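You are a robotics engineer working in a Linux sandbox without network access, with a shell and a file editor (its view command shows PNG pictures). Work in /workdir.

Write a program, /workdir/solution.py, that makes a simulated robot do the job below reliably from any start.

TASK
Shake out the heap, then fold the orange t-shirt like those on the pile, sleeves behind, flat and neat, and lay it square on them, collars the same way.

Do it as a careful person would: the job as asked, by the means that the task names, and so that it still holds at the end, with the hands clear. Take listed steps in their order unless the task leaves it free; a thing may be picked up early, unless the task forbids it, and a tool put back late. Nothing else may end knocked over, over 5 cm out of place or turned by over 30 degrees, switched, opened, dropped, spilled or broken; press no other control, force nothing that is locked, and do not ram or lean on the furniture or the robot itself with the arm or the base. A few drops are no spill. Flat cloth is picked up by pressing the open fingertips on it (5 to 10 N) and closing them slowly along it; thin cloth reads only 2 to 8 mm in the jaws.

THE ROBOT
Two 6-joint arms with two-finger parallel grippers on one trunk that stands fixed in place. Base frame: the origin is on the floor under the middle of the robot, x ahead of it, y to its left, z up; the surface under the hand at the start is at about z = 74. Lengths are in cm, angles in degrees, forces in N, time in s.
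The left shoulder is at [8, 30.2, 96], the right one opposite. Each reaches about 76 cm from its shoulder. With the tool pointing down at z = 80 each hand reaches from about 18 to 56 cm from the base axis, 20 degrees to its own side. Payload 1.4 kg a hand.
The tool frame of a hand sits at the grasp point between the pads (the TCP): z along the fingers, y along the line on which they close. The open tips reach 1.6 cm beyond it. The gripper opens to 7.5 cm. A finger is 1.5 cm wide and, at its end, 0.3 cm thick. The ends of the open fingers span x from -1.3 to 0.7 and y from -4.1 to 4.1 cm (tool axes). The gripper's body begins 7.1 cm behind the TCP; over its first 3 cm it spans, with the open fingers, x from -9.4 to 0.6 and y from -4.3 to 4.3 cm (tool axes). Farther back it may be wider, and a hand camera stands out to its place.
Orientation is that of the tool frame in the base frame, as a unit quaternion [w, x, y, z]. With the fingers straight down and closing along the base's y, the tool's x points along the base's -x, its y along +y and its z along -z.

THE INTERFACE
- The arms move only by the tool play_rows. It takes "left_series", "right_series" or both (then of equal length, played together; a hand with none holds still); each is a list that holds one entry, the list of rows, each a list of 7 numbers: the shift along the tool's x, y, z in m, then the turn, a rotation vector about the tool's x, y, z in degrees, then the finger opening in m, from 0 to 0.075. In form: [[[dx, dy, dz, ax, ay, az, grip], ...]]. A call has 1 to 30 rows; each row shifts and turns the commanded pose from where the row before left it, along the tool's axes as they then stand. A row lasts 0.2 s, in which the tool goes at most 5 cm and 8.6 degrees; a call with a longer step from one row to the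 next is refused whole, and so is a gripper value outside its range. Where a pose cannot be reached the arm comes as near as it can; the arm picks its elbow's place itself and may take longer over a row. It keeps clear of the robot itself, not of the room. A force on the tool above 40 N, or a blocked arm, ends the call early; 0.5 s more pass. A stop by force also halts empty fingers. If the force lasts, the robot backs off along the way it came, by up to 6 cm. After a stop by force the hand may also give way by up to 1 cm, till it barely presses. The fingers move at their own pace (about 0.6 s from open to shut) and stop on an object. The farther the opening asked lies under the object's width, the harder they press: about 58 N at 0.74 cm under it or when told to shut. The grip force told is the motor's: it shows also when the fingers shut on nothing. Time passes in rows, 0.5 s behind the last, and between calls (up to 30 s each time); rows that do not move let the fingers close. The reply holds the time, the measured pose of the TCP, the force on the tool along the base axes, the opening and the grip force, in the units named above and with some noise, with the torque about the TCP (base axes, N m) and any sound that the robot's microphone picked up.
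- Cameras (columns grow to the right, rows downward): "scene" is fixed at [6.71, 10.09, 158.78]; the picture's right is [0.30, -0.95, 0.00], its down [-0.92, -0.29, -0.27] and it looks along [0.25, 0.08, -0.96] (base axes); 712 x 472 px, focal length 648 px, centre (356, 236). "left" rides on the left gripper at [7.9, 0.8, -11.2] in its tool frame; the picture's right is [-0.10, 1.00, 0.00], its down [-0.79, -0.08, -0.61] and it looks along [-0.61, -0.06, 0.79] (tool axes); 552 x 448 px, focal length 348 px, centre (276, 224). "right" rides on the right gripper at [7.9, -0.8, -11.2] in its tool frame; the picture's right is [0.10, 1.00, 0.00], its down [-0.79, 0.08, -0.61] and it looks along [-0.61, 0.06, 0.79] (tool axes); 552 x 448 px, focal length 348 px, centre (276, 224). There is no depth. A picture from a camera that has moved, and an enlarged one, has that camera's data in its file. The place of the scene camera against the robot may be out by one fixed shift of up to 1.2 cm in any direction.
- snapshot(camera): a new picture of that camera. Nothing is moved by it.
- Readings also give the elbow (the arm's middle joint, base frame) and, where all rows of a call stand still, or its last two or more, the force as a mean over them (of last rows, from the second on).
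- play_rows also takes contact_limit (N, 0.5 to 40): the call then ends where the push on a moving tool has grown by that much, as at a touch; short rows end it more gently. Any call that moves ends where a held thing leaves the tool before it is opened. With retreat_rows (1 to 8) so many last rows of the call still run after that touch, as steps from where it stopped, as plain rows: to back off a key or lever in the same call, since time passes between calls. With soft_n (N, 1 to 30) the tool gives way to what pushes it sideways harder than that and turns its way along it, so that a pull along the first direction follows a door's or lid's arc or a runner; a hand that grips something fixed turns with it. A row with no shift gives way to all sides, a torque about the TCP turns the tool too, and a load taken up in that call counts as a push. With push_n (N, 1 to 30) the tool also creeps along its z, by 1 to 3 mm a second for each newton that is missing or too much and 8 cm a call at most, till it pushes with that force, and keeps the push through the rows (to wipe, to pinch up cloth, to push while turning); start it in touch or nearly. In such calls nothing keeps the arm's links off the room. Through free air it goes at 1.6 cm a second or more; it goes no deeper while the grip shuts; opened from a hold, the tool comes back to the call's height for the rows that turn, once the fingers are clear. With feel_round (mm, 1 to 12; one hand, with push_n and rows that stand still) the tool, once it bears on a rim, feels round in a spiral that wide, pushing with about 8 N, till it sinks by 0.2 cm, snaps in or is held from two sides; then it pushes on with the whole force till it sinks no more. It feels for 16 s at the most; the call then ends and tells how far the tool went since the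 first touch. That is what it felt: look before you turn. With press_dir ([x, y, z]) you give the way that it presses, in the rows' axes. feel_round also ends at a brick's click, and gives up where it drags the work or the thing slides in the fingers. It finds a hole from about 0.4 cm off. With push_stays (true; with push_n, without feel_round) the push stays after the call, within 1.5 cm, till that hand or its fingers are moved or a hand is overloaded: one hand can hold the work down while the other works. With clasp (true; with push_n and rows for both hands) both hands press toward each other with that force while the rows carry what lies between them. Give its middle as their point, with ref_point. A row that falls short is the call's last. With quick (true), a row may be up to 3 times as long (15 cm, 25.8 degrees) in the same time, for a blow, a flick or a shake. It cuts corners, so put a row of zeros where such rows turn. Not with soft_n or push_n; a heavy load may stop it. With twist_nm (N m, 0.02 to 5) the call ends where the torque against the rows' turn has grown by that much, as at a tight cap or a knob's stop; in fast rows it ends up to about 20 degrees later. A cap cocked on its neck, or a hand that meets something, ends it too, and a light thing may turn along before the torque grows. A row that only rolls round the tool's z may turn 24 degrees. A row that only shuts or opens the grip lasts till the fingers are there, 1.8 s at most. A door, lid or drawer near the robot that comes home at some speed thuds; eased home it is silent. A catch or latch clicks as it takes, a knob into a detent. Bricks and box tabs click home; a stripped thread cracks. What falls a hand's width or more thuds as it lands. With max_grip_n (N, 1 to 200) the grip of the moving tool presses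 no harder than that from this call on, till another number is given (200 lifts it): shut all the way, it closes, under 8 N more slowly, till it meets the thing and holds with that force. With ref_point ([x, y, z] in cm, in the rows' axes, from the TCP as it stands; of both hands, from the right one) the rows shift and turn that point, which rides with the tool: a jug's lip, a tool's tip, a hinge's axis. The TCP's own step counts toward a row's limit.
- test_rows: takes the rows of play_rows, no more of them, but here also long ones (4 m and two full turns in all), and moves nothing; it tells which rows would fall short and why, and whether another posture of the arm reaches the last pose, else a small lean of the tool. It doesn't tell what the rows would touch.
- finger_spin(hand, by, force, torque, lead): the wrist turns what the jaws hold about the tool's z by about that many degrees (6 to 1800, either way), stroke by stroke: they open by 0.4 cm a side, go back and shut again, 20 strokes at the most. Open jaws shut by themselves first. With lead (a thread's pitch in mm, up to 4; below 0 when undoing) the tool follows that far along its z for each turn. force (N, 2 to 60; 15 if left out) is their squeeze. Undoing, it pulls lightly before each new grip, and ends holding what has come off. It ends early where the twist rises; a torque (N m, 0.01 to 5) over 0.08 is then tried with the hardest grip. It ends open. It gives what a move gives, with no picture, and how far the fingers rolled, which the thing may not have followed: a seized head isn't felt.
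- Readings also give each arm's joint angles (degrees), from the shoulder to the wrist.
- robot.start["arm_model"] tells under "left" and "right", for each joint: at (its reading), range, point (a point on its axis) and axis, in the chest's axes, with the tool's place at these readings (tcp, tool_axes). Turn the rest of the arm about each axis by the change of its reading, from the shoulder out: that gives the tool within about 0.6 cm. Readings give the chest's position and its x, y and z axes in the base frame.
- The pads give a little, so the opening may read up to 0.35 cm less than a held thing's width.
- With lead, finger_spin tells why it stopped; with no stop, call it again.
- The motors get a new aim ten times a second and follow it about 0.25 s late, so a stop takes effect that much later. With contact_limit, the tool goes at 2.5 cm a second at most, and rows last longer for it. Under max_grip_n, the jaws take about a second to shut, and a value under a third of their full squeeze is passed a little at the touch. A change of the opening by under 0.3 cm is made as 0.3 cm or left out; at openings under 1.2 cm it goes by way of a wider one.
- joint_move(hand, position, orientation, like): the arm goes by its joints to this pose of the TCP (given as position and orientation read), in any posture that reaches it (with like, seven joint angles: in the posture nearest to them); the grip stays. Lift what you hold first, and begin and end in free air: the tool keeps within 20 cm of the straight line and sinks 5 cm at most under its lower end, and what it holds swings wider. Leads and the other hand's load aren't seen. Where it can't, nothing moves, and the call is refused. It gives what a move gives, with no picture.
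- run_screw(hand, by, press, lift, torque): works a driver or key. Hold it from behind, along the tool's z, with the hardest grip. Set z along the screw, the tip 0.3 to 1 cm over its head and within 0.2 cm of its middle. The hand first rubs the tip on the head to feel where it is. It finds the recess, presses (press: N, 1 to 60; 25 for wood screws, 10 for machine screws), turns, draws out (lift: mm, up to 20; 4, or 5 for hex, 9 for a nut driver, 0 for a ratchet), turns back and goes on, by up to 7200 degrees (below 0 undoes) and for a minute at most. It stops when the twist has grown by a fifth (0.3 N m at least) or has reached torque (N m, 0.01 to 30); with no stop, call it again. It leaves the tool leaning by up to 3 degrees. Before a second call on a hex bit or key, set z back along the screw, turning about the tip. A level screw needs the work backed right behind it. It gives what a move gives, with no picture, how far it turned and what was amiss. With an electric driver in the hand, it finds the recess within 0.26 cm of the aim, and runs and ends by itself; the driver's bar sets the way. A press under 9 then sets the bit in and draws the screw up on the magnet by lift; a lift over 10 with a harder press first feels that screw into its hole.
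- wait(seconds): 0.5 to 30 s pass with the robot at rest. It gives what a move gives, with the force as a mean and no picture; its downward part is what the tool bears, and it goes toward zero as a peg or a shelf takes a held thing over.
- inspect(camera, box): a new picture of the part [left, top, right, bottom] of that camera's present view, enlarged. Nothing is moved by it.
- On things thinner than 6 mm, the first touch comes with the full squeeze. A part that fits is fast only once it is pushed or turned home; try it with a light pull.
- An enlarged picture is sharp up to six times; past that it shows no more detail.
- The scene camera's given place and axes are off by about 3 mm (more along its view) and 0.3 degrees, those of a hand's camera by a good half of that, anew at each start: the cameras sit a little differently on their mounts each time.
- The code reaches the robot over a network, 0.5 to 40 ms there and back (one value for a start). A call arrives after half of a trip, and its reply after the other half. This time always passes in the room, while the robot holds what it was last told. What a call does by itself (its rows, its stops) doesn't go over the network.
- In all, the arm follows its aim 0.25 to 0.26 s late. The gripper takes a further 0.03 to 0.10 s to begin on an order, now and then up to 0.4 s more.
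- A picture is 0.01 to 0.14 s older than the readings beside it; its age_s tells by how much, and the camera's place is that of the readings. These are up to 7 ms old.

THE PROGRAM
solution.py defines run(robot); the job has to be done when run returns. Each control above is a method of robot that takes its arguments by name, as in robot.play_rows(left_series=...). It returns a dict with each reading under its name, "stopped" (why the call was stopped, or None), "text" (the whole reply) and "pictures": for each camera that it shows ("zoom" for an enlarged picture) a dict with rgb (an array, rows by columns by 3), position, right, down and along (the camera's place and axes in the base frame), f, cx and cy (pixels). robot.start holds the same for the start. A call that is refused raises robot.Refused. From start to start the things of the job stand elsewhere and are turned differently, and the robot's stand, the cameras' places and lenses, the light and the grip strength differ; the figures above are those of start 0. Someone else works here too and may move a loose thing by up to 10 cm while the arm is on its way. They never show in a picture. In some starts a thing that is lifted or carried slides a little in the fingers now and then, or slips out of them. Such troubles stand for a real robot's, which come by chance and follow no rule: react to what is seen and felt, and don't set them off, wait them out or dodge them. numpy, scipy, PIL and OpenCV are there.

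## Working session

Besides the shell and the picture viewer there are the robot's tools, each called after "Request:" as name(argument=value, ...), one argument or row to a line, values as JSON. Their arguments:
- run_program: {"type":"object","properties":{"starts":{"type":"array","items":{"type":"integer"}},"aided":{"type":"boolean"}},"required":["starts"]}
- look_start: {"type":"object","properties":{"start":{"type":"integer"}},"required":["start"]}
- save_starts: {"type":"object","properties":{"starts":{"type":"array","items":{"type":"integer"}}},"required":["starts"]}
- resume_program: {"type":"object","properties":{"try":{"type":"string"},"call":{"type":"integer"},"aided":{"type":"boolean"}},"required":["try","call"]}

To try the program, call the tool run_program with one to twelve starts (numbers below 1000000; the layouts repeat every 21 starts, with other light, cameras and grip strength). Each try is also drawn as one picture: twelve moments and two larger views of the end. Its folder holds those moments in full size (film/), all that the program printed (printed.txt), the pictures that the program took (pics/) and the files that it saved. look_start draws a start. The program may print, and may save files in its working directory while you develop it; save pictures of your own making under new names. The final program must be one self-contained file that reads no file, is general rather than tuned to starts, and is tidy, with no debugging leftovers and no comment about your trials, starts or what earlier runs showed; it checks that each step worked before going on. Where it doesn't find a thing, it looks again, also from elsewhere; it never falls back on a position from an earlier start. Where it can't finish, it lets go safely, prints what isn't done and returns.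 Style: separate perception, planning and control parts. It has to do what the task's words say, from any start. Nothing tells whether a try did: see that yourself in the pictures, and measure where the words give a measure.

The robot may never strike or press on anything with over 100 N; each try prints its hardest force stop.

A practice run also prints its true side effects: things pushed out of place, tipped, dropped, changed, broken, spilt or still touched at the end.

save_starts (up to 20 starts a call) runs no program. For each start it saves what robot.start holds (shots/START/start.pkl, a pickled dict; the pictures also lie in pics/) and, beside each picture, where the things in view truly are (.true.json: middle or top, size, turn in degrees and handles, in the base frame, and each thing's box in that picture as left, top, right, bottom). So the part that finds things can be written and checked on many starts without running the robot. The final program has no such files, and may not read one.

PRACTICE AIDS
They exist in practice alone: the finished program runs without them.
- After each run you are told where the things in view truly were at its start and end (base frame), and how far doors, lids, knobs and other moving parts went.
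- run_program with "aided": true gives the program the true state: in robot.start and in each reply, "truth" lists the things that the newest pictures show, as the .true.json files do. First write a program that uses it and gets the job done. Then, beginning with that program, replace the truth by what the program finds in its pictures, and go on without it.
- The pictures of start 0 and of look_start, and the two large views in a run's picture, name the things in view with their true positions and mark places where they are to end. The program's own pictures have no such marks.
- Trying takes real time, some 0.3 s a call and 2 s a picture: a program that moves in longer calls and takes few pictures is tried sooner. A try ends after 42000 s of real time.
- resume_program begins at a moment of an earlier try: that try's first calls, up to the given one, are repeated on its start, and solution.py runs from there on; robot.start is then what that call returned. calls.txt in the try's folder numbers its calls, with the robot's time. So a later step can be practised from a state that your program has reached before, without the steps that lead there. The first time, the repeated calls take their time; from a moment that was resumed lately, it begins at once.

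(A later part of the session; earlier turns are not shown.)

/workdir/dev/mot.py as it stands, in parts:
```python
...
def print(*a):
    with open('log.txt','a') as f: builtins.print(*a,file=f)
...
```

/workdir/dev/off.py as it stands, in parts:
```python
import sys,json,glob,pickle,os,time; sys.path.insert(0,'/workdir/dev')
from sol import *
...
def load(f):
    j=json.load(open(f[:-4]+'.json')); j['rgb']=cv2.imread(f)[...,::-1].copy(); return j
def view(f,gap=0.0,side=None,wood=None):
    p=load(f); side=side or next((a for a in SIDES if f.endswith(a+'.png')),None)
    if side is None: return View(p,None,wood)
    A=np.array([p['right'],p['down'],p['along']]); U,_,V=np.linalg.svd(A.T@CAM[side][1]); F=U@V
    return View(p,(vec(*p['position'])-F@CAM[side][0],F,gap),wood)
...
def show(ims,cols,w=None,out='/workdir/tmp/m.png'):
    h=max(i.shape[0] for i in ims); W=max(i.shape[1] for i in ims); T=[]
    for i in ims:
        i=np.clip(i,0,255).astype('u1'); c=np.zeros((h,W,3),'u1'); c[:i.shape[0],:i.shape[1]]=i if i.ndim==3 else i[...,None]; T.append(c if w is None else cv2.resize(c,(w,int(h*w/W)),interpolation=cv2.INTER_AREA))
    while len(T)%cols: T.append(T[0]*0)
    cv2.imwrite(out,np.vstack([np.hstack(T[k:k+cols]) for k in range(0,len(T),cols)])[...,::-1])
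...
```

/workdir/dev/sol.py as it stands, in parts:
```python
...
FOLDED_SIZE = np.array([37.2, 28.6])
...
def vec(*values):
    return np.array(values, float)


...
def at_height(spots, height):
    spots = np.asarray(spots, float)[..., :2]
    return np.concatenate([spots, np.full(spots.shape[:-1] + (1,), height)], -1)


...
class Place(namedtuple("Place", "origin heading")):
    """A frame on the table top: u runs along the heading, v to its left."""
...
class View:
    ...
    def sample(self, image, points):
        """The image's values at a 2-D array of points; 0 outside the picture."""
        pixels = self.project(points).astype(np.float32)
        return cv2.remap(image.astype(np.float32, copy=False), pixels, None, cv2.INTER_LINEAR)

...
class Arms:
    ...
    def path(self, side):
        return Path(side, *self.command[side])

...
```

```bash
cd /workdir; sed -n 1,560p solution.py
```

```text
"""Shake out a heaped t-shirt, fold it like those on the pile and lay it on them.

Lengths are in cm, angles in degrees and forces in N, all in the robot's base frame.
"""
from collections import namedtuple
from contextlib import suppress
from copy import copy

import cv2
import numpy as np
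from scipy import ndimage
from scipy.optimize import least_squares, minimize
from scipy.spatial.transform import Rotation

LEFT, RIGHT = "left", "right"
SIDES = (LEFT, RIGHT)
SIGN = {LEFT: 1.0, RIGHT: -1.0}
OTHER = {LEFT: RIGHT, RIGHT: LEFT}
UP = np.array([0.0, 0.0, 1.0])

TABLE = 74.0
TABLE_LEFT = 50.0  # the table reaches at least this far to the left
BOARD_SIZE = np.array([38.0, 31.0])
BOARD_TOP = 75.0
FOLDED_SIZE = np.array([37.2, 28.6])
PILE_TOP = 78.9
HEM_WIDTH = 46.4
HEM_TO_DOT = 46.7


class Trouble(Exception):
    """A step did not work out."""


def vec(*values):
    return np.array(values, float)


def wrap(angle):
    return (angle + 180) % 360 - 180


def norm(v):
    return np.linalg.norm(v, axis=-1)


def unit(v):
    return v / np.maximum(norm(v), 1e-9)[..., None]


def bearing(v):
    return np.degrees(np.arctan2(v[..., 1], v[..., 0]))


def towards(angle):
    return vec(np.cos(np.radians(angle)), np.sin(np.radians(angle)))


def turned(v, angle):
    return (turn(2, angle)[..., :2, :2] @ v[..., None])[..., 0]


def at_height(spots, height):
    spots = np.asarray(spots, float)[..., :2]
    return np.concatenate([spots, np.full(spots.shape[:-1] + (1,), height)], -1)


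def turn(axis, angle):
    """Rotation matrices about a coordinate axis."""
    a = np.radians(np.asarray(angle, float))
    i, j = (axis + 1) % 3, (axis + 2) % 3
    m = np.zeros(a.shape + (3, 3))
    m[..., axis, axis] = 1
    m[..., i, i] = m[..., j, j] = np.cos(a)
    m[..., j, i], m[..., i, j] = np.sin(a), -np.sin(a)
    return m


def angle_between(a, b):
    return np.degrees(np.arccos(np.clip(((a * b).sum((-1, -2)) - 1) / 2, -1, 1)))


class Place(namedtuple("Place", "origin heading")):
    """A frame on the table top: u runs along the heading, v to its left."""

    @property
    def axes(self):
        return np.stack([towards(self.heading), towards(self.heading + 90)])

    def spot(self, u, v=0.0):
        return self.origin + vec(u, v) @ self.axes

    def local(self, spots):
        return (np.asarray(spots)[..., :2] - self.origin) @ self.axes.T

    def moved(self, u=0.0, v=0.0, angle=0.0):
        return Place(self.spot(u, v), self.heading + angle)

    def grid(self, size, count):
        """Spots all over a rectangle of this size round the origin."""
        parts = np.linspace(-0.5, 0.5, count)
        return np.array([self.spot(u * size[0], v * size[1]) for u in parts for v in parts])

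    def outside(self, spots, size):
        """Signed distance from a rectangle of this size round the origin."""
        return (np.abs(self.local(spots)) - np.asarray(size) / 2).max(-1)


# ------------------------------------------------------------------ kinematics

TIP = 1.6
JOINT_RANGE = np.array([[-148, 173], [-88, 118], [2, 175], [-88, 88], [2, 178], [-118, 118]], float)
JOINT_GIVE = vec(0.72, 0.75, 0.7, 2.8, 4.5, 5.0)  # degrees per N m
JOINT_DRAG = vec(0.2, 1.0, 0.8, 0.7, 0.5, 0.5)  # degrees lost to friction
UPPER_ARM, FOREARM, WRIST_LINK = 26.4, np.hypot(24.5, 6.0), 7.4
FOREARM_BEND = np.degrees(np.arctan2(6.0, 24.5))
WRIST_TO_TCP = vec(4.4, 0.0, 16.63)
LEVEL_TOOL = np.array([[0, 0, 1], [0, 1, 0], [-1, 0, 0]], float)
# Balls (x, y, z, radius in the tool frame) that stand for the hand against fixed things and against the other arm.
HAND_HULL = np.array([[7.9, 0, -11.2, 3.2], [0, 3.8, 1, 1], [0, -3.8, 1, 1], [-1, 3.8, -7, 1.8], [-1, -3.8, -7, 1.8],
                      [-8, 3.5, -8, 1.8], [-8, -3.5, -8, 1.8], [-4.4, 0, -14, 3.8]])
HAND_BALLS = np.array([[9, 0, -12.5, 1], [0, 5, -0.8, 1], [0, -5, -0.8, 1], [-0.5, 5, -7.6, 1], [-0.5, -5, -7.6, 1],
                       [-9.7, 3.9, -6.1, 1.1], [-9.7, -3.9, -6.1, 1.1], [-4.4, 0, -11, 2], [-4.4, 0, -16, 3.4],
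                       [3, 0, -11, 0.5]])
ARM_RADII = np.concatenate([HAND_BALLS[:, 3], [3.5, 6.2, 5, 4, 3.5, 5.1, 5, 5, 5, 5]])


def tool_frame(yaw, pitch, roll=0.0):
    """Tool axes as columns; a pitch of 90 points the fingers straight down."""
    return turn(2, yaw) @ turn(1, pitch) @ LEVEL_TOOL @ turn(2, roll)


def yaw_of(frame):
    return bearing(frame[..., :2, 1]) - 90


def shoulder(side):
    return vec(6.0, 30.0 * SIGN[side], 96.0)


def heading_of(side, point):
    return bearing(np.asarray(point)[..., :2] - shoulder(side)[:2])


def radius_of(side, point):
    return norm(np.asarray(point)[..., :2] - shoulder(side)[:2])


def in_tool(point, frame, offsets):
    return point[..., None, :] + offsets @ np.swapaxes(frame, -1, -2)


def arm_chain(side, q):
    """Shoulder, elbow, wrist, hand and TCP positions and the tool frame for joint angles q."""
    s = -SIGN[side]
    yaw = turn(2, s * q[..., 0])
    root = shoulder(side) + yaw @ vec(2, 0, 0)
    elbow = root + yaw @ turn(1, q[..., 1]) @ vec(0, 0, UPPER_ARM)
    wrist = elbow + yaw @ turn(1, q[..., 1] + q[..., 2] - 90) @ vec(24.5, 0, 6)
    link = yaw @ turn(1, q[..., 1] + q[..., 2] + q[..., 3] - 90)
    hand = wrist + link @ vec(WRIST_LINK, 0, 0)
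    frame = link @ turn(2, -s * (q[..., 4] - 90)) @ turn(0, s * q[..., 5]) @ LEVEL_TOOL
    return np.stack([root, elbow, wrist, hand, hand + frame @ WRIST_TO_TCP], -2), frame


def solve_arm(side, point, frame):
    """Joint angles for a tool pose, and how much farther the arm could stretch."""
    s = -SIGN[side]
    hand = point - frame @ WRIST_TO_TCP - shoulder(side)
    yaw = bearing(hand)
    m = turn(2, -yaw) @ frame @ LEVEL_TOOL.T
    pitch = np.degrees(np.arctan2(-m[..., 2, 0], m[..., 0, 0]))
    swing = np.degrees(np.arcsin(np.clip(m[..., 1, 0], -1, 1)))
    m = turn(2, -swing) @ turn(1, -pitch) @ m
    roll = np.degrees(np.arctan2(m[..., 2, 1], m[..., 1, 1]))
    out = norm(hand[..., :2]) - 2 - WRIST_LINK * np.cos(np.radians(pitch))
    high = hand[..., 2] + WRIST_LINK * np.sin(np.radians(pitch))
    span = np.maximum(np.hypot(out, high), 1e-6)

    def corner(a, b, opposite):
        return np.degrees(np.arccos(np.clip((a ** 2 + b ** 2 - opposite ** 2) / (2 * a * b), -1, 1)))

    q2 = np.degrees(np.arctan2(out, high)) - corner(UPPER_ARM, span, FOREARM)
    q3 = 180 - corner(UPPER_ARM, FOREARM, span) + FOREARM_BEND
    q = np.stack([s * yaw, q2, q3, wrap(pitch - (q2 + q3 - 90)), 90 - s * swing, s * roll], -1)
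    return q, UPPER_ARM + FOREARM - span


def plate_gap(point, frame):
    """Gap between the hand and the plate that carries the arms."""
    beyond = np.abs(in_tool(point, frame, HAND_HULL[:, :3]) - vec(0, 0, 80.5)) - vec(16.5, 45, 2.5)
    return (norm(np.maximum(beyond, 0)) + np.minimum(beyond.max(-1), 0) - HAND_HULL[:, 3]).min(-1)


def margins(side, point, frame):
    """Room left at each joint limit and to the robot's own body and the table; negative where there is none."""
    q, slack = solve_arm(side, point, frame)
    hull, radius = in_tool(point, frame, HAND_HULL[:, :3]), HAND_HULL[:, 3]
    off = hull - shoulder(side)
    off[..., 2] = np.maximum(off[..., 2] - 2, 0)
    post = norm(off) - radius - 6.5
    chain, _ = arm_chain(side, q)
    root, bone = chain[..., :1, :], chain[..., 1:2, :] - chain[..., :1, :]
    along = np.clip(((hull - root) * bone).sum(-1, keepdims=True) / UPPER_ARM ** 2, 0, 1)
    upper = norm(hull - root - along * bone) - radius - 4.5
    table = (hull[..., 2] - radius - TABLE)[..., [0, 3, 4, 5, 6, 7]] + vec(0.8, 0, 0, 0, 0, 0)
    gaps = np.stack([slack - 0.2, plate_gap(point, frame), post.min(-1), upper.min(-1), table.min(-1) + 0.2], -1) - 0.5
    return np.concatenate([np.minimum(q - JOINT_RANGE[:, 0], JOINT_RANGE[:, 1] - q) - 4, 3 * gaps], -1)


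def reachable(side, point, frame):
    return margins(side, point, frame).min(-1) > -0.5


def fit_frames(side, points, frames):
    """Turn each frame as little as it takes to make its point reachable."""
    nudges = np.stack([turn(axis, 1.0) for axis in range(3)])
    for _ in range(30):
        now = margins(side, points, frames)
        short = np.maximum(-now, 0)
        if short.max() < 0.2:
            break
        slope = margins(side, points[:, None], nudges @ frames[:, None]) - now[:, None]
        slope = np.clip(slope, -4, 4) * (short > 0)[:, None]
        step = np.linalg.solve(slope @ np.swapaxes(slope, 1, 2) + 0.01 * np.eye(3), slope @ short[..., None])[..., 0]
        step *= np.minimum(1, 8 / np.maximum(norm(step), 1e-9))[:, None]
        frames = Rotation.from_rotvec(step, degrees=True).as_matrix() @ frames
    return frames


def fit_frame(side, point, frame):
    return fit_frames(side, np.asarray(point, float)[None], frame[None])[0]


def arm_balls(side, point, frame):
    q, _ = solve_arm(side, point, frame)
    chain, _ = arm_chain(side, q)
    root, elbow, wrist = (chain[..., k:k + 1, :] for k in range(3))
    link = turn(2, -SIGN[side] * q[..., 0]) @ turn(1, q[..., 1] + q[..., 2] + q[..., 3] - 90)
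    part = np.linspace(0, 1, 5)[:, None]
    return np.concatenate([in_tool(point, frame, HAND_BALLS[:, :3]), wrist + (link @ vec(7.9, 0, 6.7))[..., None, :],
                           elbow + part * (wrist - elbow), root + part[:4] * (elbow - root)], -2)


def clearance(left, right):
    """Gap between the two arms, each given as (TCP, frame)."""
    a, b = arm_balls(LEFT, *left), arm_balls(RIGHT, *right)
    return (norm(a[..., :, None, :] - b[..., None, :, :]) - ARM_RADII[:, None] - ARM_RADII).min((-1, -2))


def braced(side, point, frame, push):
    """The pose to command so that the soft arm rests at (point, frame) while its tool pushes with that force."""
    q, _ = solve_arm(side, point, frame)
    moved = arm_chain(side, q[..., None, :] + 0.01 * np.eye(6))[0][..., -1, :] - arm_chain(side, q)[0][..., -1:, :]
    torque = (moved @ push[..., None])[..., 0] / np.radians(1.0)
    chain, frame = arm_chain(side, q + JOINT_GIVE * torque + JOINT_DRAG * np.tanh(torque / 0.2))
    return chain[..., -1, :], frame


# ------------------------------------------------------------------ perception

CELL = 0.25
GRID = np.stack(np.meshgrid(np.arange(0, 105, CELL), np.arange(-100, 70, CELL), indexing="ij"), -1)
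WORK_AREA = np.stack(np.mgrid[27:80, -55:48], -1).astype(float)
USUAL_WOOD = vec(0.26, 0.42)
ORANGE_WEIGHTS = [(30.0, 58.5, -3.0), (-15.0, 24.0, 39.5), (-0.7, -9.1, 0.6)]  # at dark, middling and bright green values
FINGER_OUTLINE = np.array([[0.9, -0.2, 2.1], [0.9, 0.7, 2.1], [-1.4, -0.2, 2.1], [-1.4, 0.7, 2.1],
                           [0.9, -0.2, -7.5], [0.9, 3.0, -7.5], [0.9, 2.9, -4.0], [-3.0, 2.9, -4.0]])
PALM_OUTLINE = np.array([[x, y, z] for x in (-6.0, 1.2) for y in (-5.3, 5.3) for z in (-6.9, -10.0)])


def blur(image, sigma):
    return cv2.GaussianBlur(image.astype(np.float32), (0, 0), sigma)


def ramp(value, low, high):
    return np.clip((value - low) / (high - low), 0, 1)


def disc(radius):
    size = 2 * int(round(radius / CELL)) + 1
    return cv2.getStructuringElement(cv2.MORPH_ELLIPSE, (size, size))


def glare(rays):
    """How much a ray's slant toward the light behind the table may wash colours out (0 to 1)."""
    return ramp(rays[..., 0] / np.maximum(-rays[..., 2], 1e-6), 0.3, 0.75)


class View:
    """One picture with its camera, and for each pixel how much it looks like cloth, wood or neither."""

    def __init__(self, picture, hand=None, wood_colour=None):
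        self.origin = vec(*picture["position"])
        self.axes = np.array([picture["right"], picture["down"], picture["along"]], float)
        self.focal, self.centre = picture["f"], vec(picture["cx"], picture["cy"]) - 0.5
        self.hand = hand
        self.rgb = blur(np.asarray(picture["rgb"]), 0.9)
        self.free = np.ones(self.rgb.shape[:2], np.float32)
        if hand is not None:
            self._hide_gripper(*hand)
        red, green, blue = np.moveaxis(np.log(self.rgb + 14), -1, 0)
        self.shade, self.tint = green, np.stack([red - green, green - blue], -1)
        self.wood_colour = self._find_wood_colour() if wood_colour is None else wood_colour
        self._classify(USUAL_WOOD if self.wood_colour is None else self.wood_colour)

    def _hide_gripper(self, point, frame, gap):
        fingers = [(FINGER_OUTLINE + vec(0, gap / 2, 0)) * vec(1, sign, 1) for sign in (1, -1)]
        for outline in fingers + [PALM_OUTLINE]:
            pixels = np.clip(self.project(in_tool(point, frame, outline)), -2e4, 2e4)
            cv2.fillConvexPoly(self.free, cv2.convexHull(pixels.astype(np.int32)), 0)

    def _find_wood_colour(self):
        """The table's tint under this camera's cast: the least red of the warm colours in the work area."""
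        points = at_height(WORK_AREA, TABLE)
        rgb, tint = self.sample(self.rgb, points), self.sample(self.tint, points)
        tint = tint[(self.sample(self.free, points) > 0.9) & (self.steepness(points) > 0.6) & (rgb[..., 0] < 235)
                    & (rgb[..., 1] > 50) & (tint[..., 0] > 0.11) & (tint[..., 1] > 0.22)]
        if len(tint) < 200:
            return None
        return np.median(tint[tint[:, 0] < np.percentile(tint[:, 0], 20) + 0.1], 0)

    def _classify(self, wood_colour):
        """In the shade cloth is redder than wood; in bright light, where the red burns out, it is the yellower of the two."""
        red, green = self.rgb[..., 0], self.rgb[..., 1]
        reddish, yellowish = np.moveaxis(self.tint - wood_colour.astype(np.float32), -1, 0)
        self.burnt = ramp(red, 225, 248)
        warm = ramp(np.minimum(reddish + 0.3 * self.burnt + 0.14, yellowish + 0.24), -0.03, 0.03)
        legible = self.free * ramp(red, 25, 45) * ramp(green, 240, 195)
        by_red, by_yellow, bias = (np.float32(np.interp(green, (40, 140, 200), weights)) for weights in ORANGE_WEIGHTS)
        orange = by_red * reddish + by_yellow * yellowish + bias + 8 * float((wood_colour - USUAL_WOOD).sum())
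        bright, grain = ramp(green, 135, 175), self._grain(legible * warm)

        def usual(chosen, prior, count):
            return np.median(np.append(orange[chosen & (legible * warm > 0.5)], np.full(count, prior)))

        levels = [np.clip(usual((orange > 2) & (bright < 0.5), 5, 2000) / 2 - 3, -0.6, 2)]
        for band in (np.abs(green - middle) < 15 for middle in (170, 200)):
            smooth, striped = band & (grain < -0.25) & (orange > 1), band & (grain > 0.1) & (orange < 4)
            levels.append(np.clip((usual(smooth, 4, 300) + usual(striped, -4, 300)) / 2, 0, 5))
        orange = ramp(orange - np.float32(np.interp(green, (135, 170, 195), levels)) - (1 + 6 * bright) * grain, -1.5, 1.5)
        self.cloth, self.wood, self.grey = legible * warm * orange, legible * warm * (1 - orange), legible * (1 - warm)

    def _grain(self, warm):
        """For each pixel whether stripes run along the table's length round it: above 0 on wood, below 0 on smooth cloth."""
        points, cell = at_height(GRID[::2, ::2], TABLE), 2 * CELL
        weight = (self.sample(warm, points) > 0.3) * (self.steepness(points) > 0.45)
        blue = self.sample(np.log(blur(self.rgb[..., 2], 1.0) + 14), points)

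        def mean(values, radius):
            return blur(values * weight, radius / cell) / (blur(weight, radius / cell) + 1e-4)

        across, along = np.square(np.gradient(mean(blue, 0.5) - mean(blue, 1.3)))
        grain = np.maximum(mean((across - along) / np.maximum(across + along, 0.012 ** 2) - 0.35, 2.5), -0.35)
        corners = np.float32([[0, 0], [1, 0], [1, 1], [0, 1]]) * 40 + (160, 120)
        local = (points[corners[:, 1].astype(int), corners[:, 0].astype(int)] - self.origin) @ self.axes.T
        mapping = cv2.getPerspectiveTransform(np.float32(corners), np.float32(self.centre + self.focal * local[:, :2] / local[:, 2:]))
        return cv2.warpPerspective(np.float32(grain), mapping, self.free.shape[::-1])

    def burnt_box(self):
        """The part of the picture in which the work area is overexposed, if there is much of it."""
        points = at_height(WORK_AREA, TABLE)
        burnt = (self.sample(self.free * (self.rgb[..., 1] > 190) * self.burnt, points) > 0.5) & (self.steepness(points) > 0.65)
        if burnt.sum() < 250:
            return None
        low, high = np.percentile(self.project(points[burnt]), [1, 99], axis=0)
        size = vec(*self.free.shape[::-1])
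        half = np.maximum((high - low) / 2 + 10, size / 6)
        return [int(edge) for edge in np.clip([(low + high) / 2 - half, (low + high) / 2 + half], 0, size).ravel()]

    def moved(self, spin, shift):
        """This hand's view, had the hand been turned about its TCP and shifted that much."""
        view, spin = copy(self), Rotation.from_rotvec(spin, degrees=True).as_matrix()
        view.axes, view.origin = self.axes @ spin.T, self.hand[0] + at_height(shift, 0) + spin @ (self.origin - self.hand[0])
        return view

    def project(self, points):
        local = (points - self.origin) @ self.axes.T
        return self.centre + self.focal * local[..., :2] / np.maximum(local[..., 2:], 0.1)

    def sample(self, image, points):
        """The image's values at a 2-D array of points; 0 outside the picture."""
        pixels = self.project(points).astype(np.float32)
        return cv2.remap(image.astype(np.float32, copy=False), pixels, None, cv2.INTER_LINEAR)

    def through(self, points, height):
        """Where the rays to these points cross another height."""
        rays = points - self.origin
        return self.origin + rays * ((height - self.origin[2]) / rays[..., 2:])

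    def steepness(self, points):
        return -unit(points - self.origin)[..., 2]

    def evidence(self, points):
        """Cloth, wood and grey at a 2-D array of points, each weighted by how far this view can be trusted there."""
        trust = ramp(self.steepness(points), 0.5, 0.75) * (1.0 if self.hand is None else 0.4)
        pale = trust * (1 - 0.8 * glare(points - self.origin))
        return np.array([trust * self.sample(self.cloth, points), pale * self.sample(self.wood, points),
                         pale * self.sample(self.grey, points)])

    def off_pile(self, points, pile, size, low, high):
        """How far the rays to these points pass by a block on the pile's place."""
        return np.min([pile.outside(self.through(points, height), size) for height in np.linspace(low, high, 3)], 0)


def hand_error(view, references, centre, reach):
    """The turn and the shift of a hand that make its view of the cloth's edges round a spot agree with other views."""
    cell = 0.3 + reach / 100
    steps = np.arange(-reach, reach, cell)
    points = at_height(centre + np.stack(np.meshgrid(steps, steps, indexing="ij"), -1), TABLE + 0.4)
    cloth, wood, _ = sum(reference.evidence(points) for reference in references)
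    target, known = (cloth - wood) / (cloth + wood + 0.01), ramp(cloth + wood, 0.1, 0.3) * ramp(view.steepness(points), 0.4, 0.55)
    colours = np.dstack([view.cloth, view.wood])

    def misfit(p, softness):
        cloth, wood = np.moveaxis(view.moved(p[:3], p[3:]).sample(colours, points), -1, 0)
        return np.append(blur(known * (cloth - wood - target * (cloth + wood)), softness / cell)[::2, ::2], p * (0.5, 0.5, 0.5, 1.1, 1.1))

    def slopes(p, softness):
        return np.stack([misfit(p + step, softness) - misfit(p - step, softness) for step in 0.15 * np.eye(5)], 1) / 0.3

    p = np.zeros(5)
    for softness in (1.8, 0.7):
        for _ in range(4):
            errors, slope = misfit(p, softness), slopes(p, softness)
            weights = np.append(1 / np.hypot(1, errors[:-5] / 0.4), np.ones(5))
            p = p - np.linalg.solve(slope.T * weights @ slope, slope.T * weights @ errors)
    return p[:3], p[3:]


def pile_misfit(samples, pile, softness):
    """How badly a pile at this place explains the sampled colours."""
    total = 0.0
    for view, points, cloth, wood, grey in samples:
        shirts = ramp(view.off_pile(points, pile, FOLDED_SIZE + 0.2, BOARD_TOP + 0.7, PILE_TOP - 0.6), softness, -softness)
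        rim = ramp(view.off_pile(points, pile, BOARD_SIZE, TABLE, BOARD_TOP), softness, -softness) * (1 - shirts)
        total += shirts @ (wood - cloth) + rim @ (wood - 0.5 * grey)
    return total


def cloth_vote(views, points):
    """From 1 where the views agree on cloth to -1 where they agree on wood; 0 where neither is seen."""
    cloth, wood, _ = sum(view.evidence(points) for view in views)
    return (cloth - wood) / (cloth + wood + 0.05)


def unseen(views, spots):
    """Which of these spots on the table show neither cloth nor wood."""
    return sum(view.evidence(at_height(spots, TABLE + 1)[None])[:2, 0].sum(0) for view in views) < 0.15


def pile_candidates(views, guess):
    """The best rough place for a rectangle of the pile's size: near the guess, or else anywhere, with the best one across it."""
    points = at_height(GRID[::4, ::4], PILE_TOP - 1)
    score = cloth_vote(views, points).astype(np.float32)
    near = norm(points[..., :2] - guess.origin) < 16 if guess else True
    offsets = np.stack(np.mgrid[-30:31, -30:31], -1)
    found = []
    for heading in guess.heading + np.arange(-36, 37, 6) if guess else range(-90, 90, 6):
        gap = Place(vec(0, 0), heading).outside(offsets, FOLDED_SIZE)
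        match = near * cv2.filter2D(score, -1, (gap < -0.5) - 0.4 * ((gap > 1) & (gap < 5)), borderType=cv2.BORDER_CONSTANT)
        found.append((match.max(), Place(points.reshape(-1, 3)[match.argmax(), :2], heading)))
    best = max(found, key=lambda item: item[0])[1]
    across = [item for item in found if abs(wrap(2 * (item[1].heading - best.heading))) > 130]
    return [best, guess or max(across, key=lambda item: item[0])[1]]


def fit_pile(views, pile):
    """Refine the pile's place."""
    for reach, softness, stride in ((8, 2.0, 4), (4.5, 0.5, 2)):
        points = at_height(GRID[::stride, ::stride], PILE_TOP - 2)
        points = points[np.abs(pile.outside(points, FOLDED_SIZE + 2)) < reach][None]
        samples = []
        for view in views:
            colours = view.evidence(points)[:, 0]
            seen = colours.sum(0) > 0.02
            samples.append((view, points[0, seen], *colours[:, seen]))
        simplex = softness * np.vstack([np.zeros(3), np.diag([1.0, 1.0, 3.0])])
        fit = minimize(lambda p: pile_misfit(samples, pile.moved(*p), softness) + 0.02 * p @ p, np.zeros(3),
                       method="Nelder-Mead", options={"initial_simplex": simplex, "xatol": 0.05, "fatol": 0.5})
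        pile = pile.moved(*fit.x)
    return pile


def overhang(views, pile):
    """How far cloth sticks out beside the pile, in views that are taken from one place."""
    points = at_height(pile.origin + np.stack(np.mgrid[-28:28:0.5, -24:24:0.5], -1) @ pile.axes, PILE_TOP + 1)
    cloth, wood, grey = sum(view.evidence(points) for view in views)
    labels, _ = ndimage.label(ndimage.binary_opening((cloth > wood + grey) & (cloth > 0.1), np.ones((3, 3))))
    attached = (labels > 0) & np.isin(labels, labels[pile.outside(points, FOLDED_SIZE) < -3])
    return views[0].off_pile(points, pile, FOLDED_SIZE, PILE_TOP - 2, PILE_TOP + 4)[attached].max(initial=0)


def find_pile(views, guess, search):
    """The pile's place, and how much of its rim was seen to fit (0 to 1)."""
    points = GRID[::2, ::2]
    fits = []
    for start in pile_candidates(views, guess) if search else [guess]:
        pile = fit_pile(views, start)
        rim = at_height(points[np.abs(pile.outside(points, FOLDED_SIZE) + 2.5) < 1], PILE_TOP)
        round_it = at_height(points[np.abs(pile.outside(points, BOARD_SIZE) - 3) < 1], TABLE)
        fits.append((pile, (cloth_vote(views, rim[None]) > 0).mean() * (cloth_vote(views, round_it[None]) < -0.2).mean() ** 0.5))
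    return max(fits, key=lambda fit: fit[1])


HALO = 0.3  # how far an outline lies outside the cloth's true edge
# The flat shirt's corners, as (distance from the hem, distance to the left of its middle).
HALF_SHIRT = np.array([(0, 0), (0, 23.2), (40, 23.2), (40.5, 26), (54, 33.5), (61.5, 22), (67, 8), (65.5, 0)], float)
SHIRT = np.vstack([HALF_SHIRT, HALF_SHIRT[-2::-1] * (1, -1)])
HEM_ENDS, SLEEVE_TIPS = ({side: HALF_SHIRT[corner] * (1, SIGN[side]) for side in SIDES} for corner in (1, 4))
LIKELY_HOLDS = np.array([*HEM_ENDS.values(), *SLEEVE_TIPS.values(), *SHIRT[6:9]])
LETTERING = [(6.5, (7.2, 18)), (10.7, (5.2, 12))]  # for each line, how far below the disc it is and the room that it takes


def near_edge(views):
    """How far ahead the table begins in front of the robot."""
    points = at_height(np.stack(np.mgrid[8:48:0.5, -4:36:2], -1), TABLE)
    cloth, wood, grey = sum(view.evidence(points) for view in views)
    return np.median(points[np.cumsum(cloth + wood - grey - 0.02, 0).argmin(0), 0, 0])


def find_dot(views, near, height):
    """The middle of the pale disc that is printed on the shirt's chest, from the first view that shows it near this spot."""
    offsets = np.stack(np.mgrid[-32:33, -32:33], -1) * 0.5
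    points, radius = at_height(near + offsets, height), norm(offsets[22:-22, 22:-22])
    core, whole, ring = (np.float32(part / part.sum()) for part in (radius < 2.4, radius < 3, (radius > 3.5) & (radius < 4.8)))
    for view in views:
        blue, cloth, free = (view.sample(image, points) for image in (np.log(view.rgb[..., 2] + 14), view.cloth, view.free))
        inside, round_it = (cv2.filter2D(blue * free, -1, part) / (cv2.filter2D(free, -1, part) + 1e-3) for part in (core, ring))
        score = ((inside - round_it) * (cv2.filter2D(cloth, -1, ring) > 0.4) * (cv2.filter2D(free, -1, core) > 0.6)
                 * (view.steepness(points) > 0.45) * (norm(offsets) < 11))
        if score.max() > 0.55 and cv2.filter2D(free, -1, whole).flat[score.argmax()] > 0.88:
            return points[score > 0.85 * score.max()].mean(0)[:2]
    return None


def read_print(views, near):
    """The disc on the pile's top shirt, heading roughly from the dark lettering to the collar; None unless a view shows both."""
    headings, best, most = np.arange(-180, 180, 5), None, 0.06
    for view in views:
        dot = find_dot([view], near, PILE_TOP)
        if dot is None:
            continue
        points = at_height([Place(dot, heading).moved(-6.8).grid((1.6, 11), 9) for heading in headings], PILE_TOP)
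        seen, colours = view.sample(view.free, points) > 0.99, view.sample(np.log(view.rgb + 14), points)
        red, green, _ = np.moveaxis(np.median(colours[seen], 0) - colours, -1, 0)
        ink = (seen * np.clip(np.minimum(2 * (red - green) + 0.1, red), 0, 0.2)).mean(1)
        if ink.max() > most:
            best, most = Place(dot, headings[ink.argmax()]), ink.max()
    return best


def knit_heading(view, near, height):
    """The way in which the knit's ribs, and so the shirt's length, run round a place; None if they don't show."""
    offsets = np.stack(np.mgrid[-60:61, -60:61], -1) * 0.2
    points = at_height(near.origin + offsets, height)
    weight = (cv2.erode(view.sample(view.cloth, points), np.ones((5, 5))) > 0.6) * ramp(norm(offsets), 12, 6)
    shade = view.sample(view.shade, points)
    spectrum = np.abs(np.fft.fft2(np.clip(shade - blur(shade, 4), -0.04, 0.04) * weight, (1024, 1024)))
    headings = near.heading + np.arange(-25, 25.1, 0.5)
```

```bash
cd /workdir; cat > tmp/fin2.py <<'E'
import sys,re; sys.path.insert(0,'/workdir/dev')
from off import *
END={175:(41.2,-31.1,-2,58.6,-29.7),176:(42.8,-32.4,5,59.3,-30.8),177:(52.6,-35.8,-24,67.2,-40.5),179:(43.8,-33.1,-15,60.1,-37.2),181:(42.3,-32.9,13,60.1,-27.6),182:(42,-32.3,6,57.9,-28.9),183:(49.9,-33.9,-11,67.4,-37.8),184:(49.6,-30.9,20,65,-23.9),185:(43.7,-36.1,-6,60.5,-36.9),186:(39,-35.6,11,57.1,-33.8),187:(46.1,-32.5,18,62.1,-26.6)}
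S=[int(a) for a in sys.argv[1:]] or list(END)
ims=[]
for s in S:
    e=END[s]; pile=Place(vec(*e[:2]),e[2])
    f=sorted(glob.glob(f'/workdir/runs/065_start{s}/pics/*_scene.png'))[-1]
    p=load(f); v=view(f)
    k=8
    off=np.stack(np.mgrid[28:-28:-1/k,24:-24:-1/k],-1)
    pts=at_height(pile.origin+off@pile.axes,80.5)
    im=v.sample(p['rgb'].astype('f4'),pts).clip(0,255).astype('u1').copy()
    def px(uv): return (int((24-uv[1])*k),int((28-uv[0])*k))
    for d,c in ((0,(0,0,255)),(1.5,(0,160,0)),(-2.5,(0,160,0))):
        h=FOLDED_SIZE/2+d
        cv2.rectangle(im,px(h),px(-h),c,1)
    cv2.putText(im,str(s),(5,20),0,0.7,(0,0,0),2)
    ims.append(im)
show(ims,4)
E
python3 tmp/fin2.py; python3 -c "
import cv2,glob
print(cv2.imread('/workdir/runs/065_start175/film.png').shape, cv2.imread(glob.glob('/workdir/runs/065_start175/film/11*')[0]).shape)"
```

```text
(1000, 1280, 3) (400, 640, 3)
```

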